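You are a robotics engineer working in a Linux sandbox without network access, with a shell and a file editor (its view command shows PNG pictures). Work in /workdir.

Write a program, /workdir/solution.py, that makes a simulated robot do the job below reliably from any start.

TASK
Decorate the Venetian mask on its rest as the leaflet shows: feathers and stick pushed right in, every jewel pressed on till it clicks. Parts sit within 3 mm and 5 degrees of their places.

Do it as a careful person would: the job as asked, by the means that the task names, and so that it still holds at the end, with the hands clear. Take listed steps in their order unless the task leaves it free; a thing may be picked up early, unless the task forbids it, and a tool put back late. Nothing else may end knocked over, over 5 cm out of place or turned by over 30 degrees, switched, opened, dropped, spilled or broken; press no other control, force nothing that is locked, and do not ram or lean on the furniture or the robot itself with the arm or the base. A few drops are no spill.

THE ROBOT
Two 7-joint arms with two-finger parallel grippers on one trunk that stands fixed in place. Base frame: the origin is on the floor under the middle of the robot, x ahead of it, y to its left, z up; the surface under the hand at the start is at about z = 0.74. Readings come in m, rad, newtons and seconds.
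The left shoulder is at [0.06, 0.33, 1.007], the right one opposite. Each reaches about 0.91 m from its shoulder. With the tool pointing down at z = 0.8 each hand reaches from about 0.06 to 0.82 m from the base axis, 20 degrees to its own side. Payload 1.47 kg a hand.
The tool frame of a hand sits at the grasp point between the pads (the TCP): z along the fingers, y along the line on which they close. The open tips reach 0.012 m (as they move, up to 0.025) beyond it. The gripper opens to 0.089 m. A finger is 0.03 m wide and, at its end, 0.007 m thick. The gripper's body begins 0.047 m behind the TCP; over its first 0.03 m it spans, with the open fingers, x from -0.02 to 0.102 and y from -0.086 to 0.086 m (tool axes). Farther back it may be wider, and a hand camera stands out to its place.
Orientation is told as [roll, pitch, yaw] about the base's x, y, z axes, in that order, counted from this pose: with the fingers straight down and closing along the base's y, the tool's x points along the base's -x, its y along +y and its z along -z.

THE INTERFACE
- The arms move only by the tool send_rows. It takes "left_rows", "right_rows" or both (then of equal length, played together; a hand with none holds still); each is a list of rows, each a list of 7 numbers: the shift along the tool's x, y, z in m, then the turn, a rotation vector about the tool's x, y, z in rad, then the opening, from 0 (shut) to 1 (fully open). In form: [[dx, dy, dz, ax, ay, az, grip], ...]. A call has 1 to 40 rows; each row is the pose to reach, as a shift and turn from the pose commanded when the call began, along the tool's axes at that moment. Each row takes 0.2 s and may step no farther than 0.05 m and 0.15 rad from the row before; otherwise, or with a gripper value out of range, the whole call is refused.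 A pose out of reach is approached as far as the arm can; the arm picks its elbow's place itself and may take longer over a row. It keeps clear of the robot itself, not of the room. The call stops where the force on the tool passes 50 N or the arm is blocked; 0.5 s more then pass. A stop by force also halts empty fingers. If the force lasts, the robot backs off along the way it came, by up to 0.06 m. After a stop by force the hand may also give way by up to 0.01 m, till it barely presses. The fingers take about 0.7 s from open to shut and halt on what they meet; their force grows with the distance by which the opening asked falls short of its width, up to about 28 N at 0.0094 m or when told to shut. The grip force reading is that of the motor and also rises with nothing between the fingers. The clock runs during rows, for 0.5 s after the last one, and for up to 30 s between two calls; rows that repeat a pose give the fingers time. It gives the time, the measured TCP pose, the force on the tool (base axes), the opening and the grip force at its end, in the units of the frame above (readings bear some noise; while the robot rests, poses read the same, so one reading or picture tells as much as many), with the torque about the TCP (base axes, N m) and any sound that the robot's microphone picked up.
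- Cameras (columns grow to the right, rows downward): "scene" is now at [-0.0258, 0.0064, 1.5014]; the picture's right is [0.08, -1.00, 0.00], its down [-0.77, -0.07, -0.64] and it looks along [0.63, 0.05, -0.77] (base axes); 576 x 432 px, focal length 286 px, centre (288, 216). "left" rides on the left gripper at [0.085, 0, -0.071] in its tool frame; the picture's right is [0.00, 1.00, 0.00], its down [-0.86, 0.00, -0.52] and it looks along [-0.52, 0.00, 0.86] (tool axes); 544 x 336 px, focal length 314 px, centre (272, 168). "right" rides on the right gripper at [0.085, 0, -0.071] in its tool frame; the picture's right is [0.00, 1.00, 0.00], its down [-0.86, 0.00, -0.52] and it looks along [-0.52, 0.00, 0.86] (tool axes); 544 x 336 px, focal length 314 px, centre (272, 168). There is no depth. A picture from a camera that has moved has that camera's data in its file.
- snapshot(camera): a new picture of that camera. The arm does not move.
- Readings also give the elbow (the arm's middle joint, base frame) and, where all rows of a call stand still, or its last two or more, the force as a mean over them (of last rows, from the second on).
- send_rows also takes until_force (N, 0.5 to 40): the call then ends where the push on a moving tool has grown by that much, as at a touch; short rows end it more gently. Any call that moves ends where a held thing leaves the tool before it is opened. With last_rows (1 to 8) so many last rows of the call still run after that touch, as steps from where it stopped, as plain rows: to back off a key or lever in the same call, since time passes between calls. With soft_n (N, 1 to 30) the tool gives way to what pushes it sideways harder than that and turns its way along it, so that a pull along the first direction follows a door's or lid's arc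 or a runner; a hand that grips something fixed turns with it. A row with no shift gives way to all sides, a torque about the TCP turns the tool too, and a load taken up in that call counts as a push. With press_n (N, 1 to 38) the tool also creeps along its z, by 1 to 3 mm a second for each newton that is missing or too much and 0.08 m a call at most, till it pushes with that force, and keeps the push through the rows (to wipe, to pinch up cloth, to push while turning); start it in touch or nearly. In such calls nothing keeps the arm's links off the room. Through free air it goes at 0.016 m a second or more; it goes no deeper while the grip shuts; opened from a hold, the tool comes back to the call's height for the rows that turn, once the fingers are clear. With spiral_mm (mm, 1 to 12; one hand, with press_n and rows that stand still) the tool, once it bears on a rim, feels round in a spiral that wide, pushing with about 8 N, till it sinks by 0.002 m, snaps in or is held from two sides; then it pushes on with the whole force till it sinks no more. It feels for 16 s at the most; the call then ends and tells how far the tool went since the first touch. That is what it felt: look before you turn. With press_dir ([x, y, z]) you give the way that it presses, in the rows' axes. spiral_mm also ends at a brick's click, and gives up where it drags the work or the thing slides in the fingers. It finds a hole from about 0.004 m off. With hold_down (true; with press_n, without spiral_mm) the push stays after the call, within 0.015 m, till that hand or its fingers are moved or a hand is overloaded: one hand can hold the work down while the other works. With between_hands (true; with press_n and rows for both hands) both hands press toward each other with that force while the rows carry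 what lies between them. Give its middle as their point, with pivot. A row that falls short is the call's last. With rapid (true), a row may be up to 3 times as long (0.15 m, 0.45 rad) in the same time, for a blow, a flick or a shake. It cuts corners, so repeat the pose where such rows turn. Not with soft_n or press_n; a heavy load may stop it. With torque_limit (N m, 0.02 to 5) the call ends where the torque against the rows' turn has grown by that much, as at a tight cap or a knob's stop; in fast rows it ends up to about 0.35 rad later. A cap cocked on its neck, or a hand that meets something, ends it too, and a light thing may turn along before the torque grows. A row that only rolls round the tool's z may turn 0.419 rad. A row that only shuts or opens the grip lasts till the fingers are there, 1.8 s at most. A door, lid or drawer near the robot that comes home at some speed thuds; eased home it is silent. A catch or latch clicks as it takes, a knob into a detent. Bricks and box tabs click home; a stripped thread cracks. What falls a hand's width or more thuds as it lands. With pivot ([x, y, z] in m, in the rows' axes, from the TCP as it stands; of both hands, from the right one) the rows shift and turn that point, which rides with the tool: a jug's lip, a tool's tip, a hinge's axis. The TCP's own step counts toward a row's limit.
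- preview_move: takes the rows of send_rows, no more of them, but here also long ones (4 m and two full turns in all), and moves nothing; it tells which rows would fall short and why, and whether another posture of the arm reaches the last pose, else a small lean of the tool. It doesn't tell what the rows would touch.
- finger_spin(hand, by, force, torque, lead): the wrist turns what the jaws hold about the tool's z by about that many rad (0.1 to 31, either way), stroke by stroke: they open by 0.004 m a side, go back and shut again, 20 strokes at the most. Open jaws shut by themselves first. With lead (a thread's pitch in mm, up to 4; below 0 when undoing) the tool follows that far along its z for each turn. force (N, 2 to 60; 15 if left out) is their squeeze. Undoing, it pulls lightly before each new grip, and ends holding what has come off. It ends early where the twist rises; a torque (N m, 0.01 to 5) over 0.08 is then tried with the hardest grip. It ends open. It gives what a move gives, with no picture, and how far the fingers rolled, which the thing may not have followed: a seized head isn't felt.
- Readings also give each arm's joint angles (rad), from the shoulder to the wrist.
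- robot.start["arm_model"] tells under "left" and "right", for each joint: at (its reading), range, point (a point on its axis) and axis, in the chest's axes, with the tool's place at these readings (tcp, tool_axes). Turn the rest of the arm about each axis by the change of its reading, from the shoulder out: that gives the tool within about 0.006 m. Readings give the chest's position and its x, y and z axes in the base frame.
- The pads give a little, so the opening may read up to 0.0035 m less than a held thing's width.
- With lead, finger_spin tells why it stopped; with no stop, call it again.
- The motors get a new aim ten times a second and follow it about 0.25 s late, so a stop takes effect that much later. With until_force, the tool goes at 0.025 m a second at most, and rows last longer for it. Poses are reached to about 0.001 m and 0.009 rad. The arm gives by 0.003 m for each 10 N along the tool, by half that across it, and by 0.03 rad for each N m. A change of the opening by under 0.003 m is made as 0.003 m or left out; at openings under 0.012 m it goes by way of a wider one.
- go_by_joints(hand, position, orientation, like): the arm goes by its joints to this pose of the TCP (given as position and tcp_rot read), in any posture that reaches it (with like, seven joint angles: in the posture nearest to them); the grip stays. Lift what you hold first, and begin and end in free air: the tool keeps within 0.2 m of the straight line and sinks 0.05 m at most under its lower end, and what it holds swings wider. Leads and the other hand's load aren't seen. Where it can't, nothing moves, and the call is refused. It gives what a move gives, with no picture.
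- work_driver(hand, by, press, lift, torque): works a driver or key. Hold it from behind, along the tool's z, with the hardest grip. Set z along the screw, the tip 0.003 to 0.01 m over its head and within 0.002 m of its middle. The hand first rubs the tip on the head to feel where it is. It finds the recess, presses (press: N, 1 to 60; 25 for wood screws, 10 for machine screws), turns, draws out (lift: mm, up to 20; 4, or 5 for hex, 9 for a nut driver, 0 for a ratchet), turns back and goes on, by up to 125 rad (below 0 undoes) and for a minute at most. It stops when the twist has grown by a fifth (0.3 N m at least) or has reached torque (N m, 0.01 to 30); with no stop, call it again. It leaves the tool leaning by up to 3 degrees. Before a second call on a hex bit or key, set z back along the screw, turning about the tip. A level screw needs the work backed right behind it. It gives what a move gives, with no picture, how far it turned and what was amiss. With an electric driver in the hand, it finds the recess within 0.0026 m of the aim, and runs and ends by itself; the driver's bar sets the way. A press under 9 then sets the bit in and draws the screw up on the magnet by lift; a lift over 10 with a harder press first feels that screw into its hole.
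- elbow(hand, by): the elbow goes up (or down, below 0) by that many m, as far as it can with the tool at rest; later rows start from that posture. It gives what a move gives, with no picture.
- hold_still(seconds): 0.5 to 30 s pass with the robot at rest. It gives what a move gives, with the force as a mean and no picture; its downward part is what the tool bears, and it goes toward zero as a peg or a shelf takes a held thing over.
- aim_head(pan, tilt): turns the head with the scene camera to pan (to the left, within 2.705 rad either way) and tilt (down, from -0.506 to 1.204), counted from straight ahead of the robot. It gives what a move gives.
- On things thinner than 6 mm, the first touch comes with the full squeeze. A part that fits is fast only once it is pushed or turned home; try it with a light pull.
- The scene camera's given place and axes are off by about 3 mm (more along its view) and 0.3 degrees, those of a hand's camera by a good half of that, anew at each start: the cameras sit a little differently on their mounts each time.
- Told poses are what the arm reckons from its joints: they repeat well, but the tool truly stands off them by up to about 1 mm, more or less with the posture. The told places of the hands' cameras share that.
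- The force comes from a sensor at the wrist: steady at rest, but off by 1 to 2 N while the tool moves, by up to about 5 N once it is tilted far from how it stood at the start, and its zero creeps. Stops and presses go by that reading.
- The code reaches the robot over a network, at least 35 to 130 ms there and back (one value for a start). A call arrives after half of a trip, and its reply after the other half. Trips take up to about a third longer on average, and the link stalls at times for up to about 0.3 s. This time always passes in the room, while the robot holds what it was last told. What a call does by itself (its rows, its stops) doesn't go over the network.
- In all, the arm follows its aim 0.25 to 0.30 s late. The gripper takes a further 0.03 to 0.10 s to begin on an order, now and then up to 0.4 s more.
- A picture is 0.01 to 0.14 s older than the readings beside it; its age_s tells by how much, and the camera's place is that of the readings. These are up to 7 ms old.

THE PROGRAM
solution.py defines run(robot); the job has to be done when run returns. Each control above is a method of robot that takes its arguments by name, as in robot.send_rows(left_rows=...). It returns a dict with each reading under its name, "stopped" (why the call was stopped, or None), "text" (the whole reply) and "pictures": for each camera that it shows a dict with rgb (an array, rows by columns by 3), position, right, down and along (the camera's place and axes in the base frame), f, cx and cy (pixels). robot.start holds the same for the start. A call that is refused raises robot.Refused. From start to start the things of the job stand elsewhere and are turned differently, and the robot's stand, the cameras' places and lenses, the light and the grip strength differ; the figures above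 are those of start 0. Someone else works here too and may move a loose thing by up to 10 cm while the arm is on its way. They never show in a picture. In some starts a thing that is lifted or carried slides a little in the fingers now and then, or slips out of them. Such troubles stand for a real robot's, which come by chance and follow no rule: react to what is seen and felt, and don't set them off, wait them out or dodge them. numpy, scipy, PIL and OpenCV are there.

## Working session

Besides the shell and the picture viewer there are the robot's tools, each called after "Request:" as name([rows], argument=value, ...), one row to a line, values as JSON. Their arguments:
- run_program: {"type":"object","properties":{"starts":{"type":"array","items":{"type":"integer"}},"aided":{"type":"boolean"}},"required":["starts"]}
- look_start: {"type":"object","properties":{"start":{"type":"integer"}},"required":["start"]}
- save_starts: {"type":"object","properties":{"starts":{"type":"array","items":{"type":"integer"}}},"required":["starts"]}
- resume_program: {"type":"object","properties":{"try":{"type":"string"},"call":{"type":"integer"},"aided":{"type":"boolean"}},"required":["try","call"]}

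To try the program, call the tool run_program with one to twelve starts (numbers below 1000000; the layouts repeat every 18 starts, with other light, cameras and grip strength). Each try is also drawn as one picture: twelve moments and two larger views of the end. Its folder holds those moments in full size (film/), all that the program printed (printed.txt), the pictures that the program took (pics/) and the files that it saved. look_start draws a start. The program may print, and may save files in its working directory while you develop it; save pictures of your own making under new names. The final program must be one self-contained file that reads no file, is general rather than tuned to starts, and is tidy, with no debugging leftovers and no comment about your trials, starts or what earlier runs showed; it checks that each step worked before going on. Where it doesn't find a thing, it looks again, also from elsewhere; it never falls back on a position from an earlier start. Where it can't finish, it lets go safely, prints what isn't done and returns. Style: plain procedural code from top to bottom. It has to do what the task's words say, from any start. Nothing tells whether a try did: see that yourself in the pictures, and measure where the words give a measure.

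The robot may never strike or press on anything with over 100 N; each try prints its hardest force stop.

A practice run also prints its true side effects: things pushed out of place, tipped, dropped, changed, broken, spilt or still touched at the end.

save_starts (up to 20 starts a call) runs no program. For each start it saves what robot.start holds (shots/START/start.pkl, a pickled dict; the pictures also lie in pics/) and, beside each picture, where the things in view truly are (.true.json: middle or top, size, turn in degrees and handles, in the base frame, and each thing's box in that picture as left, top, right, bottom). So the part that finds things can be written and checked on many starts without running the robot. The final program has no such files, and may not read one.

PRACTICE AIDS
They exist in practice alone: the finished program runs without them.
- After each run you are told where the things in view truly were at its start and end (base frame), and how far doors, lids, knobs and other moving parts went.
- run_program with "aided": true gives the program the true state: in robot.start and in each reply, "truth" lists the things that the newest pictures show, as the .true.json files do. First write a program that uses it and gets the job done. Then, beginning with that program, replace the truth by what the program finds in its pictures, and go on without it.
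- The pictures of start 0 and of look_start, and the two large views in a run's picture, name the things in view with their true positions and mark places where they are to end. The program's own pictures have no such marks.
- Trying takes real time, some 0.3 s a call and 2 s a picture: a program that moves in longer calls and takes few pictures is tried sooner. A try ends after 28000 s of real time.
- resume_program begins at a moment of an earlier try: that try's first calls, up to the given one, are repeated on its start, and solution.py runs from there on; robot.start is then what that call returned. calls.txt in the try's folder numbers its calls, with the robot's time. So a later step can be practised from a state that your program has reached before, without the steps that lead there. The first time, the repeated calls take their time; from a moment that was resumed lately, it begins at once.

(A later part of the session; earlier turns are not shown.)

```bash
cd /workdir; sed -n 520,1040p solution.py
```

```text
            normals = unit(beside - pixels)[:, ::-1] * [-1, 1]
            wall = np.sum((foot - pixels) * normals, axis=1)
            line = pixels[:, None] + normals[:, None] * across[:, None]
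            like, rgb = sample(likeness(view, colour), line), sample(view['rgb'], line)
            change = norm(rgb[:, :-2] - rgb[:, 2:], axis=2)
            before, here, after = change[:, 3:-5], change[:, 4:-4], change[:, 5:-3]
            strength = (ramp(like[:, :-10] - like[:, 10:] * (wall < 1)[:, None], 0.1, 0.5)
                        * ramp(here, 2, 6) * (here >= before) * (here >= after))
            best = np.arange(len(points)), np.argmax(here * strength, axis=1)
            bend = np.minimum(before[best] - 2 * here[best] + after[best], -1e-3)
            fraction = np.clip((before[best] - after[best]) / bend / 4, -0.5, 0.5)
            offset = across[5:-5][best[1]] + fraction
            # Where the side wall shows, the edge found may be its top or its foot.
            points[:, 2] -= thickness * ((wall > 0) & (offset > wall / 2))
            weight = strength[best] * np.where(wall < 1, 1, 0.4 if reach < 3 else 0.1)
            in_sight = sample(sight['clear'], line[:, abs(across) <= 2]).min(1) > 0.99
            found = pixels + normals * offset[:, None]
            rows.append(np.c_[points, found, normals, weight][in_sight])
        cover_part(sight, [layer], T)
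    return np.vstack(rows)


def misfit(view, T, rows):
    return np.sum((project(view, apply(T, rows[:, :3])) - rows[:, 3:5]) * rows[:, 5:7], axis=1)


def fit_outline(views, shape, T, spread, reaches=(8, 4, 2), mount_spread=None):
    """Refines a part's pose on its edges; spread tells how far off its x, y, z and turns may be.
    With mount_spread the camera's place on the hand is refined too. Gives the pose, and the
    share of the outline in sight that fits."""
    middle = pose(middle_of(shape)[0])
    scale = np.r_[0.3, spread, [] if mount_spread is None else mount_spread]
    cameras = [view['at'] for view in views]

    def place(x):
        if mount_spread is not None:
            for view, camera in zip(views, cameras):
                view['at'] = camera @ twist((x * scale)[7:])
        return T @ middle @ twist((x * scale)[1:7]) @ inv(middle)

    def errors(x):
        P, margin = place(x), x[0] * scale[0]
        return np.concatenate([misfit(v, P, rows) for v, rows in zip(views, matches)]) + margin

    x = np.zeros(len(scale))
    for reach in reaches:
        P = place(x)
        matches = [match_edges(view, shape, P, reach) for view in views]
        strength = np.concatenate([rows[:, 7] for rows in matches])
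        for width in (reach / 1.5, reach / 3, reach / 4):
            error = errors(x)
            slopes = np.array([errors(x + d) - error for d in np.eye(len(x)) * 0.01]) / 0.01
            weighted = slopes * strength / (1 + (error / width) ** 2) ** 2
            x = x - np.linalg.solve(weighted @ slopes.T + np.eye(len(x)), weighted @ error + x)
    fits = np.sum((abs(errors(x)) < 1.2) * (strength > 0.15))
    return place(x), fits / max(len(strength), 20)


def spread(level, height, tilt, turn):
    return np.array([level * MM, level * MM, height * MM, tilt * DEG, tilt * DEG, turn * DEG])


def balance_white(view, T):
    """Sets a camera's colour gains by the mask's white card."""
    spots = np.array([(x, y, 0) for x in range(-8, 30, 4) for y in range(-60, 61, 4)]) * MM
    pixels = project(view, apply(T, spots))[None]
    white = np.median(sample(view['rgb'], pixels)[sample(view['clear'], pixels) > 0.99], axis=0)
    state['gains'][view['camera']] *= np.clip(white.mean() / white, 0.7, 1.4)


# ---------------------------------------------------------------- what is on the mask

DEPTH = 23 * MM
STICK_SAG = pose((0, 0, -0.6 * MM), pitch=2.9 * DEG)
FEATHER_SAG = pose((MM, 0, -0.6 * MM), pitch=2 * DEG)


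def place_of(name):
    if name in SOCKETS:
        sag = STICK_SAG if name == 'stick' else FEATHER_SAG
        return state['mask'] @ SOCKETS[name] @ sag @ pose((-DEPTH, 0, 0))
    return raised(state['mask'], CARD * FLATS[name][3])


def surfaces():
    """The board, the mask and the flat parts on it: the frame of each top, and its outline."""
    return ([(raised(state['board'], BOARD_Z), BOARD), (state['mask'], MASK)]
            + [(place_of(name), FLATS[name][1]) for name in FLATS if name in state['done']])


def floor_under(point):
    """The height of what a jewel with its middle at this point lies on."""
    highest = max(point[2], state['board'][2, 3] - CARD)
    return max([T[2, 3] for T, edge in surfaces() if T[2, 3] < highest
                and cv2.pointPolygonTest(np.float32(edge), apply(inv(T), point)[:2], False) > 0],
               default=state['board'][2, 3] + TABLE_Z)


def rim(T, edge):
    return apply(T, np.insert(edge_points(edge, False)[0], 2, 0, axis=1))


def rims_of(names):
    return [rim(place_of(name), layer[3]) for name in names for layer in SHAPES[name]]


def outlines():
    """The edges of the surfaces and of the feathers and the stick, as points."""
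    return [rim(T, edge) for T, edge in surfaces()] + rims_of(SOCKETS)


def jewels_on_pegs():
    return [apply(state['mask'], PEGS[peg]) for peg in JEWELS if peg in state['done']]


def plain(view):
    """Where a picture shows none of the parts on the mask that could pass for a jewel's gold."""
    if 'plain' not in view:
        blank = dict(view, clear=np.ones_like(view['clear']))
        for points in rims_of([*SOCKETS, 'left brow', 'right brow']):
            cover(blank, points, False)
        for top in PEGS.values():
            cover(blank, apply(state['mask'], [top - UP * 2 * MM, top - UP * 4 * MM]))
        margin = int(4 * MM * view['f'] / (view['at'][2, 3] - state['mask'][2, 3] - BOARD_Z))
        view['plain'] = cv2.erode(blank['clear'], np.ones((3, 3)), iterations=margin)
    return view['plain']


# ---------------------------------------------------------------- finding jewels
# A jewel's frame lies on its axis, JEWEL_MIDDLE over its base, with z toward the stone.

JEWEL_MIDDLE = 6 * MM
STONES = ('red', 'green', 'blue', 'teal')
CELL = 0.5 * MM
PATCH = np.float32(np.dstack(np.meshgrid(*[np.arange(-30, 31) * CELL] * 2)))
FAN = np.float32(circle((0, 0), 1, 32))
ALONG_FAN = np.moveaxis(PATCH @ FAN.T, 2, 0).copy()


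def jewel_width(colour):
    return (19 if colour == 'red' else 14) * MM


def jewel_rings(colour):
    """The collar, the stone and the hole, each as rings of height and radius."""
    radius = jewel_width(colour) / 2 / MM
    stones = {'red': [(7, 8.5), (13.5, 4.3)],
              'pearl': [(7.8, 6.2), (9.7, 5.9), (11.5, 5), (13, 3.4), (13.9, 1)]}
    solids = [(0.2, radius), (6.8, radius)], stones.get(colour, [(7, 6.1), (12, 3.2)]), [(0.6, 2.1)]
    return [np.array(rings) * MM - [JEWEL_MIDDLE, 0] for rings in solids]


def warmth(rgb):
    return (rgb[..., :2].min(2) - rgb[..., 2]) / (rgb.max(2) + 10)


def background(image, cell=MM):
    """A map without what is no larger than a jewel."""
    bar = np.ones((1, int(21 * MM / cell + 0.5) | 1), np.uint8)
    return np.max([cv2.morphologyEx(image, cv2.MORPH_OPEN, b) for b in (bar, bar.T)], axis=0)


def spot_jewels(view, frame, extent):
    """Small gold, pearly or stone-coloured spots on a level area: each one's place, and how much
    of each colour it has."""
    grid, pixels = plan_view(view, frame, np.add(extent, 20 * MM), MM)
    clear, rgb = sample(view['clear'], pixels), sample(view['rgb'], pixels)
    distance = norm(np.mgrid[-18:19, -18:19], axis=0)
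    disc, ring = ramp(distance, 10, 5), (distance > 13) & (distance < 18)
    kernel = np.float32(disc / disc.sum() - 2.5 * ring / ring.sum())
    maps = {colour: sample(likeness(view, colour), pixels) for colour in STONES + ('gold',)}
    warm, pale = warmth(rgb), rgb.min(2)
    maps['gold'] = np.maximum(maps['gold'], ramp(warm - background(warm), 0.06, 0.25))
    paler = pale / (cv2.morphologyEx(pale, cv2.MORPH_OPEN, np.ones((21, 21))) + 8)
    maps['pearl'] = (ramp(paler, 1.1, 1.4) * sample(likeness(view, 'white'), pixels)
                     * ramp(cv2.blur(maps['gold'], (21, 21)), 0, 0.02))
    maps['gold'] *= sample(plain(view), pixels)
    maps['pearl'] *= frame[2, 3] < state['mask'][2, 3]
    amounts = {colour: cv2.filter2D(m * clear, -1, kernel) for colour, m in maps.items()}
    total = sum(np.maximum(amount, 0) for amount in amounts.values())
    peaks = (total == cv2.dilate(total, np.ones((21, 21)))) & (total > 0.15)
    peaks &= cv2.erode(clear, np.ones((15, 15)), borderValue=0) > 0.99
    return [(grid[i, j], {colour: amount[i, j] for colour, amount in amounts.items()})
            for i, j in np.argwhere(peaks)]


def jewel_patch(view, point):
    """A small square of the picture round a point, seen straight on."""
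    ray = point - view['at'][:3, 3]
    right = unit(np.cross(view['at'][:3, 1], ray))
    axes = np.array([right, np.cross(unit(ray), right), unit(ray)])
    pixels = project(view, point + PATCH @ axes[:2])
    rgb = sample(view['rgb'], pixels) + 3
    tone = np.dstack([rgb / rgb.sum(2, keepdims=True) / 0.025, np.log(rgb.sum(2)) / 0.2])
    glare = ramp(rgb[..., :2].min(2), 225, 245)
    return {'view': view, 'axes': axes, 'range': norm(ray), 'pixels': pixels, 'tone': tone,
            'clear': sample(view['clear'], pixels) > 0.99,
            'plain': sample(plain(view), pixels) * (1 - glare)}


def draw_jewel(patch, colour, T):
    """Where the collar and the stone would show in a patch."""
    middle, axis = patch['axes'] @ (T[:3, 3] - patch['view']['at'][:3, 3]), patch['axes'] @ T[:3, 2]
    shapes = []
    for rings in jewel_rings(colour):
        centres = middle + rings[:, :1] * axis
        reach = centres[:, :2] @ FAN.T + rings[:, 1:] * np.sqrt(1.001 - (FAN @ axis[:2]) ** 2)
        reach = np.float32(reach * patch['range'] / centres[:, 2:]).max(0)
        shapes.append(0.5 - 0.5 * np.tanh((ALONG_FAN - reach[:, None, None]).max(0) / CELL))
    collar, stone, hole = shapes
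    if axis[2] < 0:
        return np.array([collar * (1 - stone), stone, 0 * hole])
    return np.array([collar, stone * (1 - collar), hole * ramp(axis[2], 0, 0.5)])


def label_by_colour(patch, colour):
    """Sorts a patch's pixels into collar, stone and hole; a colour counts for nothing where the
    background has it too."""
    view, pixels, light = patch['view'], patch['pixels'], patch['tone'][..., 3]
    warm = warmth(sample(view['rgb'], pixels))
    floor = np.clip(background(warm, CELL), 0, 0.5)
    gold = ramp((warm - floor) / (0.6 - floor), 0.3, 0.55)
    stone = sample(likeness(view, 'white' if colour == 'pearl' else colour), pixels)
    hole = (ramp(light - np.sum(light * gold) / (gold.sum() + 1), -2.5, -4.5)
            * ramp(cv2.blur(gold, (13, 13)), 0.4, 0.6))
    alike = background(stone, CELL)
    if colour == 'pearl':
        alike = cv2.dilate(alike, np.ones((41, 41)))
    else:  # A facet that mirrors the lamp shows no colour.
        alike = np.maximum(alike, ramp(sample(view['rgb'], pixels).min(2), 170, 200))
    dull = ramp(floor, 0.5, 0.4) * patch['plain']
    patch['labels'] = np.array([np.maximum(gold, hole), stone, hole])
    patch['weights'] = np.array([dull, 1 - alike, dull]) * patch['clear']


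def label_by_example(patch, colour, T):
    """Sorts a patch's pixels by the tones that collar, stone and background have at this pose."""
    shapes = draw_jewel(patch, colour, T)[:2]
    tone = patch['tone'].reshape(-1, 4)
    odds = []
    for shape in (*shapes, 1 - shapes.sum(0)):
        examples = patch['tone'][(shape > 0.7) & patch['clear']]
        examples = examples[::len(examples) // 150 + 1]
        gaps = np.sum(tone ** 2, 1)[:, None] + np.sum(examples ** 2, 1) - 2 * tone @ examples.T
        odds.append(np.sum((1 + abs(gaps) / 4) ** -4, axis=1) / (len(examples) + 10))
    patch['labels'][:2] = (odds / (np.sum(odds, axis=0) + 1e-12))[:2].reshape(shapes.shape)
    patch['weights'][:2] = patch['clear'] * patch['plain'], patch['clear']


def adjust_jewel(patches, colour, T, play, rounds):
    """Moves a jewel's model till it fits the patches' labels; play tells by how much it may move
    level, move in height, tip and turn. Gives the misfit and the pose."""
    def place(x):
        x = x * np.delete(spread(*play), 3)
        return pose(T[:3, 3] + x[:3], x[4]) @ shifted(T, -T[:3, 3]) @ pose(pitch=x[3])

    def errors(x):
        P = place(x)
        return np.concatenate([((draw_jewel(p, colour, P) - p['labels']) * p['weights']).ravel()
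                               for p in patches]) / 3

    x = np.zeros(5)
    for _ in range(rounds):
        error = errors(x)
        slopes = np.array([errors(x + d) - error for d in np.eye(5) * 0.02]) / 0.02
        x -= np.linalg.solve(slopes @ slopes.T * 0.7 + np.eye(5), slopes @ error + x)
    return np.sum(errors(x) ** 2) + x @ x, place(x)


def labelled_patches(views, colour, point):
    patches = [jewel_patch(view, point) for view in views]
    for patch in patches:
        label_by_colour(patch, colour)
    return patches


def agreement(patch, colour, T):
    """How well a jewel's collar covers the gold in a patch. Where little of it can be told from
    the background, the stone is judged instead, and more strictly. NaN if both are out of sight."""
    window = norm(PATCH, axis=2) < jewel_width(colour) / 2 + 4.5 * MM
    weights = patch['clear'] * patch['plain'], patch['weights'][1]
    shapes = draw_jewel(patch, colour, T)
    for label, shape, weight, power in zip(patch['labels'], shapes, weights, (1, 2)):
        seen, drawn = label * weight * window, shape * weight
        if drawn.sum() > 0.5 * shape.sum() + 10:
            return (2 * np.minimum(seen, drawn).sum() / (seen.sum() + drawn.sum())) ** power
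    return np.nan


def refine_jewel(views, colour, T, play):
    """Gives a jewel's pose, and how well it fits in the poorest view."""
    patches = labelled_patches(views, colour, T[:3, 3])
    P = adjust_jewel(patches, colour, T, play, 5)[1]
    for _ in range(2):
        for patch in patches:
            label_by_example(patch, colour, P)
        P = adjust_jewel(patches, colour, T, play, 6)[1]
    shares = [agreement(patch, colour, P) for patch in labelled_patches(views, colour, T[:3, 3])]
    return P, np.nan_to_num(np.fmin.reduce(shares))


def stone_colour(views, point):
    """The stone's colour; a pearl has none, and neither has a stone that is hidden."""
    patches = [jewel_patch(view, point) for view in views]
    areas, window = {'pearl': 12}, norm(PATCH, axis=2) < 11 * MM
    for colour in STONES:
        maps = [sample(likeness(p['view'], colour), p['pixels']) for p in patches]
        areas[colour] = sum((m - background(m, CELL))[window].sum() for m in maps)
    return max(areas, key=areas.get)


def is_tipped(J):
    return tilt_of(J) > 20 * DEG


def make_out_jewel(views, point):
    """The colour and pose of the jewel at a point; the colour is None if there is none."""
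    colour = stone_colour(views, point)
    J, share = fit_jewel(views, colour, point)
    if colour == 'pearl' and is_tipped(J):  # With its stone hidden, it may also be the large one.
        large, its_share = fit_jewel(views, 'red', point)
        if its_share > share and is_tipped(large):
            colour, J, share = 'red', large, its_share
    return (colour if share > (0.7 if is_tipped(J) else 0.45) else None), J


def fit_jewel(views, colour, point):
    """Tries the ways in which a jewel can lie; gives its pose and how well it fits."""
    patches = labelled_patches(views, colour, point)
    ways = [(0, 0, 0), (0, 180, 0)] + [(yaw, 115, 15) for yaw in range(0, 360, 45)]
    fits = []
    for yaw, tilt, play in ways:
        T = pose(point, yaw * DEG, tilt * DEG)
        fits.append((*adjust_jewel(patches, colour, T, (5, 5, play, 2 * play), 9), play))
    _, T, play = min(fits, key=lambda fit: fit[0])
    return refine_jewel(views, colour, T, (3, 3, play, 2 * play))


# ---------------------------------------------------------------- the mask and the work area

NEAREST, REACH = 0.16, 0.70

# Where the fingertips stand for the pictures of the work area, in the board's frame.
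STANDS = [(85, 270, 190), (85, -270, 190), (70, 0, 190), (-125, 270, 120), (-125, 120, 120),
          (-125, -80, 120), (-125, -280, 120), (-10, 170, 150), (-10, -170, 150),
          (60, 430, 220), (60, -430, 220), (-90, 430, 220), (-90, -430, 220)]


def find_mask():
    for hand in arms:
        park(hand)
    for pan, tilt in ((0, 0.98), (0.4, 0.9), (-0.4, 0.9), (0, 0.7)):
        read(state['robot'].aim_head(pan=pan, tilt=tilt))
        view = picture('scene')
        score, M = search(view, state['work'], pose((0.5, 0, state['mask'][2, 3])), (0.25, 0.35),
                          4 * MM, np.arange(-90, 91, 6) * DEG)
        if score > (0.6 if len(state['work']) == 1 else 0.4):
            M = fit_outline([view], state['work'], M, spread(10, 0.01, 0.01, 5), (3, 2))[0]
            state['mask'] = state['board'] = M
            return
    raise NotFound('the mask is not in sight')


def calibrate(hand):
    """Fits a hand camera's mount and the mask's pose to pictures from all sides and one touch."""
    M, side, views = state['mask'], SIDE[hand], []
    for heading, x, y, z in ((250, 0, 0, 70), (270, 0, 0, 70), (180, 0, -45, 70), (180, 0, 45, 70),
                             (90, 0, 0, 70), (20, 20, 0, 35)):
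        travel(hand, M @ tool(np.array([x, y * side, z]) * MM, heading * side * DEG), WIDE)
        views.append(picture(hand))
        if len(views) == 1:
            yaws = np.arange(-8, 9, 2) * DEG
            score, M = search(views[0], state['work'], M, (0.03, 0.03), 2 * MM, yaws)
            if score < 0.4:
                raise Trouble('the mask is not where it was seen')
            balance_white(views[0], M)
    bridge = M @ tool((-25 * MM, 0, 0), 20 * side * DEG)
    move(hand, raised(bridge, 25 * MM), opening=0, rest=4)
    approach(hand, raised(bridge, 8 * MM))
    if not feel(hand, raised(bridge, -12 * MM), step=MM):
        raise Trouble('the mask was not felt')
    M = raised(M, arms[hand]['at'][2, 3] - bridge[2, 3])
    M, share = fit_outline(views[1:], state['work'], M, spread(5, 0.1, 0.1, 2), (12, 8, 4, 2, 2),
                           spread(3, 3, 0.3, 0.3))
    if share < 0.75:
        raise Trouble('the pictures of the mask do not agree')
    arms[hand]['mount'] = inv(views[1]['tool']) @ views[1]['at']
    state['mask'] = state['board'] = pose(M[:3, 3], yaw_of(M))
    state['safe z'] = M[2, 3] + 58 * MM
    return M


def prepare():
    """Finds the mask. The first time, it also makes both hands agree on where it is."""
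    find_mask()
    if state['calibrated']:
        hand = hand_for(state['mask'][:3, 3], reach=0)
        travel(hand, state['mask'] @ tool((0, 0, 90 * MM), np.pi), WIDE)
        state['board'] = follow_mask(picture(hand), ((6, (16, 8, 4, 2)),))
    else:
        by_left, by_right = calibrate('left'), calibrate('right')
        yaw = (yaw_of(by_left) + yaw_of(by_right)) / 2
        state['mask'] = state['board'] = pose(by_right[:3, 3], yaw)
        gap, left = (by_right - by_left)[:3, 3], arms['left']
        left['offset'] = left['offset'] + gap
        left['at'], left['aim'] = shifted(left['at'], gap), shifted(left['aim'], gap)
    state.update({'calibrated': True, 'mask known': True})


def follow_mask(view, tries=((1, (4, 2, 2)), (6, (16, 8, 4, 2)))):
    """Brings the mask's pose up to date: it has some play on its rest, and the board is loose."""
    for play, reaches in tries:
        loose = spread(play, 0.01, 0.01, play / 3)
        M, share = fit_outline([view], state['work'], state['mask'], loose, reaches)
        if share > 0.6:
            state['mask'] = M
            return M
    state['mask known'] = False
    raise Trouble('the mask is not where it was')


def overview(stand, hand=None):
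    T = state['board'] @ tool(np.array(stand) * MM, np.pi, 0, WIDE)
    hand = hand or hand_for(T[:3, 3], reach=0.62)
    if is_wound(hand):
        park(hand)
    travel(hand, T, WIDE)
    return picture(hand)


def overviews(guess):
    """Pictures of the work area: first those at hand, then new ones. These begin where the last
    attempt ended, or else near a guess in the board's frame."""
    yield from reversed(list(state['overviews'].values()))
    near = apply(inv(state['board']), state['ended at']) / MM if state['attempt'] else guess
    for stand in sorted(STANDS, key=lambda s: np.hypot(2 * (s[0] - 40 - near[0]), s[1] - near[1])):
        state['overviews'].pop(stand, None)
        state['overviews'][stand] = overview(stand)
        yield state['overviews'][stand]


def room_on_board(view):
    """Gives a function that tells how far rows of points lie from all that is not smooth wood."""
    area = state['board'] @ pose((*BOARD.mean(0), BOARD_Z))
    pixels = plan_view(view, area, np.ptp(BOARD, axis=0) / 2, 2 * MM)[1]
    rgb = sample(cv2.blur(view['rgb'], (3, 3)), pixels)
    hue, saturation, value = cv2.split(cv2.cvtColor(rgb, cv2.COLOR_RGB2HSV))
    usual = cv2.medianBlur(np.uint8(np.clip(value, 0, 255)), 11)
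    bare = ((abs(hue - 32) < 12) & (abs(saturation - 0.39) < 0.24)
            & (abs(value - usual) < 0.09 * usual + 2) & (sample(view['clear'], pixels) > 0.99))
    room = cv2.distanceTransform(np.pad(np.uint8(bare), 1), cv2.DIST_L2, 5) * 2 * MM

    def room_at(points):
        return sample(room, (apply(inv(state['board']), points)[..., :2] - BOARD[0]) / (2 * MM) + 1)

    return room_at


def forget(point, radius):
    """Blanks a place in the pictures at hand, since what they show there is out of date."""
    for view in state['overviews'].values():
        cover(view, np.insert(circle(point[:2], radius), 2, point[2], axis=1))


def stretch(hand, point):
    """How far an arm reaches out to a point; one that is too near the shoulder counts as far."""
    far = from_shoulder(hand, point)[0]
    return REACH + NEAREST - far if far < NEAREST + 0.01 else far


def is_handy(hand, point):
    return stretch(hand, point) < REACH - 0.05


def hand_for(*points, reach=REACH):
    """The hand at work if it reaches the points, else the one that reaches them better."""
    far = {hand: max(stretch(hand, point) for point in points) for hand in arms}
    return state['hand'] if far[state['hand']] < reach else min(far, key=far.get)


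def take(hand, G, width, room, squeeze, lift=MM):
    """Lowers the open fingers round a thing and shuts them on it; gives the tool's pose."""
    arm = arms[hand]
    opening = width + 2 * room
    approach(hand, raised(G, 16 * MM), opening)
    if feel(hand, G, step=1.6 * MM):
        if arm['at'][2, 3] > G[2, 3] + 3.5 * MM:
            raise Trouble('the fingers came down on something')
        move(hand, raised(arm['aim'], lift + tip_length(width) - tip_length(opening)))
    set_grip(hand, width - squeeze)
    if abs(arm['opening'] - width) > 3 * MM:
        set_grip(hand, opening)
        raise Trouble('the grip missed')
    arm['taken'] = arm['at']
    return arm['at']


def release(hand, room, *way_out):
    """Opens the fingers by so much a side and lifts them clear."""
    arms[hand]['taken'] = None
    set_grip(hand, arms[hand]['opening'] + 2 * room)
    move(hand, *way_out or [above(arms[hand]['aim'])], step=8 * MM, rest=1)


def let_go():
    """Puts what a hand holds back where it was taken, lifts the hands and unwinds the arms."""
    for hand, arm in arms.items():
        with suppress(OutOfReach):
            if arm['taken'] is not None:
                T = arm['taken']
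                if norm(arm['at'][:2, 3] - T[:2, 3]) > 3 * MM:
                    travel(hand, above(T))
                feel(hand, T, step=2 * MM)
                release(hand, 3 * MM)
            elif arm['at'][2, 3] < state['safe z'] - 2 * MM:
                move(hand, above(arm['aim']), step=8 * MM)
        if is_wound(hand) and arm['taken'] is None:
            park(hand)


# ---------------------------------------------------------------- feathers, stick and flat parts
```

```bash
cd /workdir; sed -n 1040,1345p solution.py
```

```text
# ---------------------------------------------------------------- feathers, stick and flat parts

ROD_LEVELS = np.array([-12 * MM, BOARD_Z + 4 * MM, TABLE_Z + 4 * MM])
NUDGES = np.array([(0, 0), (-1, 0), (1, 0), (0, -1), (0, 1), (-1, -1), (-2, 0), (2, 0), (0, -2),
                   (0, 2), (-1, 1)]) * 1.1 * MM


def grip_of(name):
    """The tool's pose in a part's frame, and the part's width there."""
    if name == 'stick':
        return tool((50 * MM, 0, -6.5 * MM), 0, 0, 8.5 * MM), 8.5 * MM
    if name in SOCKETS:
        return tool((42 * MM, 0, 0.7 * MM), 0, -15 * DEG, 8 * MM), 8 * MM
    x, y, heading, width = FLATS[name][4]
    depth = 7 if name == 'crown' else 5.5
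    return tool(np.array([x, y, -depth]) * MM, heading * DEG, 0, width * MM), width * MM


def least_share(name):
    """How much of a part's outline has to fit; stripes and barbs break an outline up."""
    return 0.3 if name == 'stick' else 0.55 if name in SOCKETS else 0.75


def look_at_part(hand, name, T):
    """A part's pose from two close pictures, or None if it is not there. Most likely it lies
    level, but after a slip it may lean on something or lie on the mask."""
    shape, (grip, width) = SHAPES[name], grip_of(name)
    middle = middle_of(shape)[0]
    travel(hand, raised(T @ grip @ pose((0, 45 * MM, 0)), 60 * MM), WIDE)
    first, fits = picture(hand), []
    for lift, play in ((0, 1), (0, 6), (20 * MM, 6)):
        area = pose(onto(first, project(first, apply(T, middle)), T[2, 3] + lift), yaw_of(T))
        P = search(first, shape, area, (0.03, 0.03), 1.5 * MM, np.r_[-9:10:3, 171:190:3] * DEG)[1]
        loose = spread(3, 2 * play, play, 3) * [1, 1, 1, 0.01 if name in SOCKETS else 1, 1, 1]
        P, share = fit_outline([first], shape, P, loose, (8, 6, 4, 2))
        fits.append((share - 0.015 * play, loose, P))
    share, loose, T = max(fits, key=lambda fit: fit[0])
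    if share < 0.75 * least_share(name):
        return None
    approach(hand, raised(T @ grip, 24 * MM), width + 36 * MM)
    second = picture(hand)
    T = fit_outline([first, second], shape, T, loose * [1, 1, 2.5, 3, 3, 1], (8, 4, 2, 2))[0]
    gaps = state['board'][2, 3] + ROD_LEVELS - apply(T, middle)[2]
    if name in SOCKETS and min(abs(gaps)) < 4 * MM and tilt_of(T) < 3.5 * DEG:
        T = pose((*T[:2, 3], state['board'][2, 3] + ROD_LEVELS[np.argmin(abs(gaps))]), yaw_of(T))
    T, share = fit_outline([second], shape, T, spread(1, 0.01, 0.01, 1), (4, 2))
    return T if share > least_share(name) else None


def find_part(name):
    """Searches the work area for a part; gives the hand that is over it, and its pose."""
    shape = SHAPES[name]
    middle = middle_of(shape)[0]
    side = -1 if name in SOCKETS or name.startswith('right') else 1
    for view in overviews((-150 if name == 'stick' else 50, 300 * side)):
        area = pose(onto(view, view['middle'], state['board'][2, 3] - 13 * MM))
        score, T = search(view, shape, area, (0.18, 0.26), 2.5 * MM, np.arange(0, 360, 5) * DEG)
        loose = spread(4, 0.1 if name in SOCKETS else 4, 0.5, 4)
        T, share = fit_outline([view], shape, T, loose, (4, 3, 2))
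        if score > 0.3 and share > least_share(name) * (0.5 if score > 0.65 else 1):
            also = apply(place_of(name), middle) if name in FLATS else T[:3, 3]
            hand = hand_for(apply(T, middle), also, reach=0)
            found = look_at_part(hand, name, T)
            for old in state['overviews'].values():
                cover_part(old, shape, T)
            if found is not None:
                return hand, found
    raise NotFound('it was not found')


def other_grips(name):
    """All the ways in which the pads meet a part at opposite points: a frame between them, with y
    along the line on which they close, and the width."""
    edges = [edge for *_, edge, _ in SHAPES[name] if edge is not BALL]
    points = np.vstack([edge_points(edge, False)[0] for edge in edges])
    for heading in np.arange(0, 360, 180 if name in SOCKETS else 6) * DEG:
        along, across = (points @ pose(yaw=heading)[:2, :2]).T
        for x in np.arange(along.min(), along.max(), 5 * MM):
            xs, ys = (values[abs(along - x) < 15 * MM] for values in (along - x, across))
            sides, width = (ys.min(), ys.max()), np.ptp(ys)
            a, b = (xs[(abs(ys - y) < 0.7 * MM) & (abs(xs) < 11 * MM)] for y in sides)
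            if 7 * MM < width < 78 * MM and abs(a[:, None] - b).min(initial=1) < 0.12 * width:
                yield pose(yaw=heading) @ pose((x, sum(sides) / 2, 0)), width


def footprint(G, width):
    """Points under the fingertips as they come down for a grip."""
    return apply(G, [(x * MM, side * (width / 2 + y * MM), tip_length(width))
                     for x in range(-15, 16, 3) for y in (5, 8, 11) for side in (1, -1)])


def failures_at(G):
    """How often a grip much like this one has failed."""
    return sum(norm((G - B)[:3, 3]) < 12 * MM and abs(G[:3, 1] @ B[:3, 1]) > 0.95
               for B in state['bad grips'])


def free_grip(hand, name, T, goal):
    """The grip for which the fingers have the most room where a part lies, and the width there.
    The hand keeps clear of the leaflet and of its wrist's limit, also with the part at its goal."""
    middle = apply(T, middle_of(SHAPES[name])[0])
    room = room_on_board(overview(apply(inv(state['board']), middle) / MM + (-20, 0, 150), hand))

    def upright(frame, width):
        x, y, z = (T @ frame)[:3, 1]
        return (pose((T @ frame)[:3, 3], np.arctan2(-x, y), 0, np.arcsin(z))
                @ tool((0, 0, -5 * MM), 0, 0, width)), width

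    def is_awkward(G):
        return (inv(state['board']) @ G @ MOUNT)[0, 3] > 140 * MM or wrist_room(hand, G) < 15 * DEG

    def cost(grip):
        G, width = grip
        crowding = ramp(room(footprint(G, width)[None]), 4 * MM, 0).mean()
        lopsided = 2 * abs(G[2, 1]) + 2 * norm(G[:2, 3] - middle[:2])
        awkward = is_awkward(G) or is_awkward(goal @ inv(T) @ G)
        return crowding + lopsided + awkward + failures_at(G)

    return min((upright(*grip) for grip in other_grips(name)), key=cost)


def bare_place(hand, name, T, fingers):
    """The place in front of the mask where a part and the fingers round it have the most room."""
    room = room_on_board(overview((-100, 60 * SIDE[hand], 170), hand))
    middle = middle_of(SHAPES[name])[0]
    edge = np.vstack([rim(np.eye(4), layer[3])[::2] for layer in SHAPES[name]])
    inside = [middle + (edge[::2] - middle) * share for share in (0.25, 0.5, 0.75) if name in FLATS]
    points = np.vstack([edge, *inside, fingers, footprint(*grip_of(name))])
    places = [state['board'] @ pose((x * MM, y * MM, BOARD_Z + CARD), yaw * DEG) @ pose(-middle)
              for x in range(-160, -99, 10) for y in range(-160, 161, 10)
              for yaw in range(0, 360, 15)]
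    crowding = ramp(room(np.array([apply(P, points) for P in places])), 12 * MM, 0).mean(1)
    turns = np.array([abs(wrap(yaw_of(P) - yaw_of(T))) for P in places])
    return places[np.argmin(crowding + 0.02 * turns)]


def set_aside(name, T):
    """Lays a part where it can be gripped in the usual way: where that has worked before, or else
    on the bare board."""
    home, middle = state['homes'].get(name, T), middle_of(SHAPES[name])[0]
    hand = hand_for(apply(T, middle), apply(home, middle), reach=0.62)
    G, width = free_grip(hand, name, T, home)
    place = bare_place(hand, name, T, footprint(inv(T) @ G, width)) if home is T else home
    travel(hand, above(G), width + 8 * MM)
    down = place @ inv(T) @ lift_part(hand, G, width, 4 * MM, min(width, 6 * MM))
    travel(hand, raised(down, 20 * MM))
    feel(hand, raised(down, -4 * MM), step=2 * MM)
    release(hand, 4 * MM)
    state['homes'].pop(name, None)
    state['bad grips'].clear()


def lift_part(hand, G, width, room, squeeze):
    state['bad grips'].append(G)
    at = take(hand, G, width, room, squeeze)
    if feel(hand, raised(at, 10 * MM), force=5, step=4 * MM):
        release(hand, 3 * MM)
        raise Trouble('it is caught on something')
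    state['bad grips'].pop()
    return at


def pick_part(hand, name, T):
    """Grips a part and lifts it a little; gives its pose in the tool's frame."""
    grip, width = grip_of(name)
    if tilt_of(T) > 8 * DEG or failures_at(T @ grip):
        set_aside(name, T)
        raise Trouble('it had to be laid straight first')
    squeeze = 8 * MM if name in SOCKETS else 5.5 * MM
    held = inv(lift_part(hand, T @ grip, width, 5 * MM, squeeze)) @ T
    held[1, 3] = inv(grip)[1, 3]
    if name in FLATS:
        state['homes'].setdefault(name, T)
    return held


def sight(hand, name, held):
    """Takes the held part's pose in the fingers, and the mask's, from one picture."""
    view = picture(hand)
    if name in SOCKETS:
        play = np.array([MM, 0.3 * MM, MM, 0.01 * DEG, 2 * DEG, 0.2 * DEG])
    else:
        play = spread(2, 0.3, 1, 3)
    T, share = fit_outline([view], SHAPES[name], view['tool'] @ held, play, (12, 6, 3, 2))
    if name in FLATS and share < 0.5:
        raise Trouble('it has shifted in the fingers')
    cover_part(view, SHAPES[name], T)
    follow_mask(view)
    return inv(view['tool']) @ T


def check_part(hand, name):
    """Looks at a part on the mask; gives its pose, and its shift and turn from where it belongs."""
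    shape = SHAPES[name]
    if arms[hand]['grip'] < 1:
        set_grip(hand, WIDE)
    view = picture(hand)
    in_sight = dict(view, clear=view['clear'].copy())
    if name in SOCKETS:
        cover_part(in_sight, state['work'], state['mask'])
    play = spread(3, 0.1, 0.5, 2) if name in SOCKETS else spread(2, 2, 2, 2)
    T, share = fit_outline([in_sight], shape, place_of(name), play, (12, 8, 4, 2, 2))
    if share < least_share(name):
        raise Trouble('it is not in its place')
    cover_part(view, shape, T)
    follow_mask(view)
    middle = pose(middle_of(shape)[0])
    return T, untwist(inv(place_of(name) @ middle) @ T @ middle)


def depth_in(name, T):
    return -(inv(state['mask'] @ SOCKETS[name]) @ T)[0, 3]


def push_in(hand, name, T):
    """Grips a feather or the stick that is in its socket, and pushes till it meets the end."""
    if name == 'stick':
        grip, width = tool((75 * MM, 0, -5 * MM), 0, 0, 8.5 * MM), 8.5 * MM
    else:
        grip, width = tool((98 * MM, 0, -4 * MM), 0, -10 * DEG, 28.8 * MM), 28.8 * MM
    travel(hand, above(T @ grip), width + 12 * MM)
    at = take(hand, T @ grip, width, 6 * MM, 5 * MM)
    way = (DEPTH + 9 * MM - depth_in(name, T)) * (state['mask'] @ SOCKETS[name])[:3, 0]
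    touched = feel(hand, shifted(at, -way), force=2.5, step=0.8 * MM)
    release(hand, 5 * MM)
    if not touched:
        raise Trouble('it was not felt to reach the end of its socket')


def insert_rod(name):
    """Pushes a feather or the stick right into its socket. A feather comes in with its far end
    raised, which would else brush the leaflet."""
    hand, T = find_part(name)
    if depth_in(name, T) > 2 * MM and norm((inv(place_of(name)) @ T)[1:3, 3]) < 6 * MM:
        return push_in(hand, name, T)
    held = pick_part(hand, name, T)
    rise = 0 if name == 'stick' else -7 * DEG

    def way_in(depth, nudge=(0, 0)):
        tip = pose((-depth, nudge[1], nudge[0]), 0, rise * ramp(depth, 9 * MM, -3 * MM))
        return state['mask'] @ SOCKETS[name] @ tip @ inv(held)

    def reached():
        return depth_in(name, arms[hand]['at'] @ held)

    travel(hand, raised(way_in(-3 * MM), 15 * MM))
    for count, nudge in enumerate(NUDGES):
        seen = sight(hand, name, held)
        if count and norm((seen - held)[:3, 3]) > 2.2 * MM:
            held = seen
        approach(hand, way_in(-3 * MM, nudge))
        touched = feel(hand, way_in(9 * MM, nudge), way_in(DEPTH + 9 * MM, nudge), force=3)
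        if touched and 6 * MM < reached() < DEPTH - 1.5 * MM:
            feel(hand, way_in(DEPTH + 12 * MM, nudge), force=6)
        if touched and reached() > DEPTH - 4 * MM:
            break
        move(hand, way_in(min(9 * MM, reached()), nudge), way_in(-4 * MM, nudge),
             raised(way_in(-3 * MM), 15 * MM), step=4 * MM, rest=1)
    else:
        raise Trouble('it does not go into its socket')
    release(hand, 5 * MM)
    if check_part(hand, name)[1][0] > 4 * MM:
        raise Trouble('it is not right in')


def lay_flat(name):
    """Lowers a flat part over its pegs."""
    hand, T = find_part(name)
    held = pick_part(hand, name, T)
    travel(hand, raised(state['mask'], 24 * MM) @ inv(held))
    for nudge in NUDGES:
        seen = sight(hand, name, held)
        grip = pose((*nudge, 0)) @ inv(seen)
        hover, seat = raised(state['mask'], 21 * MM) @ grip, place_of(name) @ grip
        approach(hand, hover)
        feel(hand, seat, force=2)
        if arms[hand]['at'][2, 3] < seat[2, 3] + (7 if name == 'crown' else 5) * MM:
            break
        move(hand, raised(hover, 3 * MM), step=5 * MM, rest=1)
    else:
        raise Trouble('it does not go over its pegs')
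    release(hand, 3 * MM)
    off = check_part(hand, name)[1]
    if norm(off[:3]) > 2.5 * MM or norm(off[3:]) > 2.6 * DEG:
        raise Trouble('it does not lie flat on the mask')
    colour, edge, _, layer, _ = FLATS[name]
    state['work'].append((colour, layer * CARD, CARD, edge, []))


def push_home(name):
    """Pushes a feather or the stick right in once more, since work on the mask may loosen them."""
    G = place_of(name) @ tool((75 * MM, 0, 0), 0, -10 * DEG)
    hand = hand_for(G[:3, 3], reach=0)
    travel(hand, above(G), WIDE)
    T = check_part(hand, name)[0]
    for _ in range(3):
        push_in(hand, name, T)
        T, off = check_part(hand, name)
        if off[0] < 1.4 * MM:
            break
    if off[0] > 2.8 * MM:
        raise Trouble('it is not right in')


# ---------------------------------------------------------------- jewels
```

```bash
cd /workdir; sed -n 1345,1677p solution.py
```

```text
RIGHTING_HEADING = 95 * DEG
RIGHTING_LEAN = -25 * DEG


def loose_jewels(view, on_mask=False):
    """Spots in a picture that may be loose jewels, either beside the mask or on it."""
    level = state['board'][2, 3] + JEWEL_MIDDLE + (CARD if on_mask else (BOARD_Z + TABLE_Z) / 2)
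    area = pose(onto(view, view['middle'], level), yaw_of(state['board']))
    size = view['at'][2, 3] - level
    work = [np.float32(project(view, edge)) for edge in outlines()[1:]]
    spots = []
    for point, amounts in spot_jewels(view, area, (0.6 * size, 1.1 * size)):
        pixel = project(view, point)
        point = onto(view, pixel, floor_under(point) + JEWEL_MIDDLE)
        x, y, z = apply(inv(state['board']), point)
        if on_mask:
            loose = z > 0 and all(norm(point - other) > 11 * MM for other in jewels_on_pegs())
        else:
            loose = all(cv2.pointPolygonTest(edge, pixel, True) < -2 for edge in work)
        if loose and -0.24 < x < 0.19 and abs(y) < 0.46:
            spots.append((point, amounts))
    return spots


def promise(amounts, colour):
    """How much a spot looks like the wanted jewel. One that shows no stone may be any of them."""
    stone = max(amounts[c] for c in STONES)
    if stone < 0.06:
        return (amounts['gold'] + amounts['pearl']) if colour == 'pearl' else amounts['gold'] / 20
    return stone if colour != 'pearl' and amounts[colour] > stone / 2 else 0


def jewel_picture(hand, point):
    """A picture in which the mask counts as hiding a jewel that lies lower."""
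    view = picture(hand)
    for T, edge in surfaces()[1:]:
        if T[2, 3] > point[2] + 12 * MM:
            cover(view, rim(T, edge), False)
    return view


def viewpoints(hand, point):
    """Two poses from which a hand sees a point from either side. They are turned round it where
    the arm would not reach them, and after failed attempts."""
    wanted = np.pi + 0.7 * np.sin(2 * (state['attempt'] // 2))

    def pair(heading):
        return [above(pose(point, heading) @ tool(np.array([45, 80 * side, 50]) * MM, 0))
                for side in (1, -1)]

    def cost(heading):
        far = np.array([from_shoulder(hand, T[:3, 3])[0] for T in pair(heading)])
        return abs(heading - wanted) + 100 * norm(far - np.clip(far, NEAREST, REACH))

    heading = min(wanted + np.arange(-90, 91, 10) * DEG, key=cost)
    return sorted(pair(heading), key=lambda T: norm((T - arms[hand]['at'])[:3, 3]))


def look_at_jewel(hand, point):
    """Pictures a jewel from two sides; gives its colour, its pose and the pictures."""
    if is_wound(hand):
        park(hand)
    views = []
    for T in viewpoints(hand, point):
        travel(hand, T, WIDE)
        views.append(jewel_picture(hand, point))
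        near = [spot for spot, _ in spot_jewels(views[-1], pose(point), (15 * MM, 15 * MM))
                if norm(spot - point) < 25 * MM]
        if near and len(views) == 1:
            point = min(near, key=lambda spot: norm(spot - point))
    levels = state['board'][2, 3] + JEWEL_MIDDLE + np.array([BOARD_Z, TABLE_Z])
    for level in (point[2], *levels[abs(levels - point[2]) > 3 * MM]):
        colour, J = make_out_jewel(views, onto(views[0], project(views[0], point), level))
        if colour and all(norm(J[:3, 3] - other) > 9 * MM for other in jewels_on_pegs()):
            return colour, J, views
    return None, J, views


def obstacles(views, J):
    """Points that the fingers have to keep clear of: edges, pegs and other jewels."""
    others = jewels_on_pegs() + [spot for view in views for spot, _ in loose_jewels(view)]
    tops = ([(other + UP * 6 * MM, 8 * MM) for other in others]
            + [(apply(state['mask'], top), 2.5 * MM) for top in PEGS.values()])
    rings = [np.insert(circle(top[:2], radius), 2, top[2], axis=1) for top, radius in tops
             if norm((top - J[:3, 3])[:2]) > radius + 3 * MM]
    return np.vstack(outlines() + rings)


def jewel_grip(J, colour, heading, ahead, lean):
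    """The tool's pose that has a jewel's collar so far ahead of the middle of the pads, and the
    lowest corner of the fingers just over the floor."""
    collar = apply(J, (0, 0, -2.5 * MM))
    height = collar[2] - floor_under(J[:3, 3]) - MM
    depth = (height + ahead * np.sin(lean) - 15 * MM * abs(np.sin(lean))) / np.cos(lean)
    return pose(collar, heading, lean) @ tool((-ahead, 0, -depth), 0, 0, jewel_width(colour))


def take_jewel(hand, colour, J, views, choices, lean=0.0):
    """Grips a jewel in the best of the (heading, ahead, cost) choices for which the fingers have
    room, but not as in a grip that has just failed; gives its pose in the tool's frame."""
    width, points = jewel_width(colour), obstacles(views, J)
    points = points[points[:, 2] > floor_under(J[:3, 3]) + 2 * MM]

    def worth(choice):
        heading, ahead, cost = choice
        G = jewel_grip(J, colour, heading, ahead, lean)
        x, y, z = apply(inv(G), points).T
        over_tips = (tip_length(width) - z) / MM
        finger = np.interp(over_tips, (6.5, 8, 26, 30), (7.5, 13.5, 13.5, 22)) * MM
        room = np.maximum(abs(x) - 15 * MM, abs(y) - width / 2 - 3.5 * MM - finger).min()
        failures = sum(np.cos(heading - h) > 0.9 and abs(ahead) <= abs(a)
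                       for h, a in state['bad grips'])
        awkward = wrist_room(hand, G) < 20 * DEG
        return 2 * min(room, 3 * MM) - cost - MM * awkward - 5 * MM * failures

    heading, ahead, _ = max(choices, key=worth)
    travel(hand, raised(jewel_grip(J, colour, heading, ahead, lean), 24 * MM), width + 24 * MM)
    tipped = is_tipped(J)
    views = views + [jewel_picture(hand, J[:3, 3])]
    J, share = refine_jewel(views, colour, J, (2, 2, 10 * tipped, 10 * tipped))
    state['bad grips'].append((heading, ahead))
    if share < 0.2:
        raise Trouble('the jewel has been moved')
    G = raised(jewel_grip(J, colour, heading, ahead, lean), -2.5 * MM)
    held = inv(take(hand, G, width, 3.5 * MM, width, (1 if tipped else 2) * MM)) @ J
    state['bad grips'].pop()
    held[1, 3] = 0
    return held


def free_spot(hand):
    """A place on the board in front of the mask with room to lean the hand."""
    room_at = room_on_board(overview((-110, 90, 130), hand))
    places = np.array([[(x * MM, y * MM, BOARD_Z)
                        for x in range(-155, -119, 5) for y in range(-20, 260, 5)]])
    room = room_at(apply(state['board'], places + (0, 8 * MM, 0)))
    best = np.argmax(np.minimum(room, 32 * MM) - 0.02 * norm(places - (-0.145, 0.05, 0), axis=2))
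    return state['board'] @ pose(places[0, best], RIGHTING_HEADING)


def base_heading(J):
    """The heading from a tipped jewel's stone to its base. Any will do if its axis is upright."""
    if np.sin(tilt_of(J)) < 0.3:
        return yaw_of(state['board']) + RIGHTING_HEADING
    return np.arctan2(-J[1, 2], -J[0, 2])


def shift_jewel(hand, colour, J, views):
    """Sets a jewel down on a free spot, turned for righting; gives its new place."""
    spot, heading = free_spot(hand), base_heading(J)
    askew = 0.2 + 3.5 * np.sin(tilt_of(J))
    choices = [(heading + turn, ahead * MM, (askew * abs(np.sin(turn)) + 0.015 * ahead ** 2) * MM)
               for turn in np.arange(0, 360, 15) * DEG
               for ahead in (-14.5, -12, -9, -6, 0, 6, 9, 12, 14.5)]
    held = take_jewel(hand, colour, J, views, choices)
    J = arms[hand]['at'] @ held
    down = spot @ inv(pose((*J[:2, 3], floor_under(J[:3, 3])), base_heading(J))) @ arms[hand]['at']
    travel(hand, raised(down, 6 * MM))
    feel(hand, raised(down, -4 * MM))
    release(hand, 4 * MM)
    return spot[:3, 3] + UP * JEWEL_MIDDLE


def turn_jewel(hand, colour, J, views):
    """Rolls a tipped jewel a quarter turn by leaning the hand, so that it settles on its base."""
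    heading = base_heading(J)
    held = take_jewel(hand, colour, J, views, [(heading, -6 * MM, 0)], RIGHTING_LEAN)
    at = arms[hand]['aim']
    collar = apply(at @ held, (0, 0, -2.5 * MM))
    way = [raised(pose(collar, heading, turn * DEG) @ inv(pose(collar, heading)) @ at, 19 * MM)
           for turn in range(0, 91, 6)]
    move(hand, *way, step=12 * MM, rest=2)
    feel(hand, raised(way[-1], -12 * MM), step=MM)
    release(hand, 4 * MM, raised(way[-1], 10 * MM), above(way[4]))


def stand_up(hand, colour, J, views):
    """Stands a tipped jewel on its base with the left hand; gives its colour, pose and pictures."""
    heading = yaw_of(state['board']) + RIGHTING_HEADING
    for _ in range(4):
        colour, J, views = look_at_jewel('left', shift_jewel(hand, colour, J, views))
        hand = 'left'
        if colour and is_tipped(J) and np.cos(base_heading(J) - heading) > 0.9:
            turn_jewel(hand, colour, J, views)
            colour, J, views = look_at_jewel(hand, J[:3, 3])
        if not colour:
            raise Trouble('a jewel is not where it was set down')
        if not is_tipped(J):
            return colour, J, views
    raise Trouble('a jewel does not stay upright')


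def find_jewel(peg):
    """Searches the work area for a peg's jewel, standing up tipped ones that may be it; gives the
    hand over it, its pose and the pictures."""
    colour, tried = JEWELS[peg][0], []
    for view in overviews((-160, 180)):
        strays = loose_jewels(view, True) if state['attempt'] else []
        spots = sorted(loose_jewels(view), key=lambda spot: -promise(spot[1], colour))
        for point, amounts in strays + spots:
            if promise(amounts, colour) < 0.01 or any(norm(point - old) < 12 * MM for old in tried):
                continue
            hand = hand_for(point, apply(state['mask'], PEGS[peg]))
            if not is_handy(hand, point):
                hand = hand_for(point, reach=0)
            seen, J, views = look_at_jewel(hand, point)
            to_be_righted = seen is not None and is_tipped(J)
            if seen in (colour, None) or to_be_righted:
                forget(point, 11 * MM)
            if to_be_righted:
                hand, (seen, J, views) = 'left', stand_up(hand, seen, J, views)
            if seen == colour:
                return hand, J, views
            tried.append(point)
    raise NotFound('its jewel was not found')


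def pick_jewel(peg):
    """Grips a peg's jewel with a hand that reaches the peg; gives that hand, and the jewel's place
    in the tool's frame."""
    colour = JEWELS[peg][0]
    hand, J, views = find_jewel(peg)
    if hand != hand_for(apply(state['mask'], PEGS[peg])):
        point = J[:3, 3]
        if not is_handy(OTHER[hand], point):
            point = shift_jewel(hand, colour, J, views)
        hand = OTHER[hand]
        seen, J, views = look_at_jewel(hand, point)
        if seen != colour or is_tipped(J):
            raise Trouble('the jewel is not where it was seen')
    choices = [(np.pi + turn, ahead * MM, abs(turn) * 0.3 * MM + (abs(ahead) - 7) * 0.4 * MM)
               for turn in np.arange(-180, 180, 15) * DEG for ahead in (-7, -10, -12)]
    return hand, take_jewel(hand, colour, J, views, choices)[:3, 3]


def press(hand, force):
    """Presses straight down. The arm gives outward under such a load, so the command leans toward
    the shoulder."""
    start = arms[hand]['aim']
    way = -UP - 0.42 * pose(yaw=from_shoulder(hand, start[:3, 3])[1])[:3, 0]
    if not feel(hand, shifted(start, way * force * 1.1 * MM), force=force, step=1.5 * MM):
        move(hand, arms[hand]['at'], step=5 * MM)


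def bring_jewel(peg):
    """Puts a jewel on its peg, and presses as hard as the grip bears."""
    hand, held = pick_jewel(peg)

    def on_peg(height, nudge=(0, 0)):
        top = state['mask'] @ pose(PEGS[peg], JEWELS[peg][1] * DEG)
        return top @ pose((*nudge, JEWEL_MIDDLE + height)) @ DOWN @ pose(-held)

    travel(hand, on_peg(16 * MM))
    state['clicked'] = False
    for nudge in NUDGES:
        follow_mask(picture(hand))
        approach(hand, on_peg(3 * MM, nudge))
        feel(hand, on_peg(-8 * MM, nudge), force=3, step=MM)
        if arms[hand]['at'][2, 3] < on_peg(-1.5 * MM)[2, 3]:
            break
        move(hand, on_peg(16 * MM), step=6 * MM, rest=1)
    else:
        raise Trouble('the jewel does not find its peg')
    state['on peg'], arms[hand]['taken'] = peg, None
    press(hand, 28)
    release(hand, 2.5 * MM)


def set_jewel(peg):
    """Presses a jewel onto its peg till it clicks, if need be with the shut fingertips."""
    colour, heading = JEWELS[peg]
    if state['on peg'] != peg:
        bring_jewel(peg)
    top = state['mask'] @ tool(PEGS[peg] + UP * jewel_rings(colour)[1][-1, 0], heading * DEG)
    hand = hand_for(top[:3, 3])
    for _ in range(3):
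        if state['clicked']:
            return
        travel(hand, raised(top, 10 * MM), 0)
        touched = feel(hand, raised(top, -5 * MM))
        if not touched or not -2 * MM < (arms[hand]['at'] - top)[2, 3] < 5 * MM:
            state['on peg'] = None
            raise Trouble('the jewel is not on its peg')
        press(hand, 39)
        height = (arms[hand]['at'] - top)[2, 3]
        move(hand, above(arms[hand]['aim']), step=8 * MM)
    if not state['clicked'] and height > MM:
        raise Trouble('the jewel did not click')


# ---------------------------------------------------------------- the job

STAGES = [('put in the', insert_rod, SOCKETS), ('lay on the', lay_flat, FLATS),
          ('set the jewel at the', set_jewel, JEWELS), ('push home the', push_home, SOCKETS)]


def persist(step, name):
    """Tries a step several times, letting go safely and looking anew after each failure; tells
    whether it worked."""
    state['bad grips'], searches = [], 0
    for attempt in range(12):
        state['attempt'] = attempt
        try:
            let_go()
            if not state['mask known']:
                prepare()
            step(name)
            state['done'].append(name)
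            return True
        except (Trouble, state['robot'].Refused) as trouble:
            print(f'{name}: {trouble}')
            hands = [arm['at'][:3, 3] for arm in arms.values()]
            state['ended at'] = min(hands, key=lambda at: at[2])
            state['overviews'].clear()
            searches += isinstance(trouble, NotFound)
            if searches == 3:
                break
    return False


def run(robot):
    begin(robot)
    undone = []
    for words, step, names in STAGES:
        for _ in range(0 if undone else 2):  # A part may come free once the others are in place.
            names = [name for name in names if not persist(step, name)]
        undone += [f'{words} {name}' for name in names]
    with suppress(Trouble, robot.Refused):
        let_go()
        for hand in arms:
            park(hand)
    print('Not done: ' + '; '.join(undone) if undone else 'The mask is decorated.')
```

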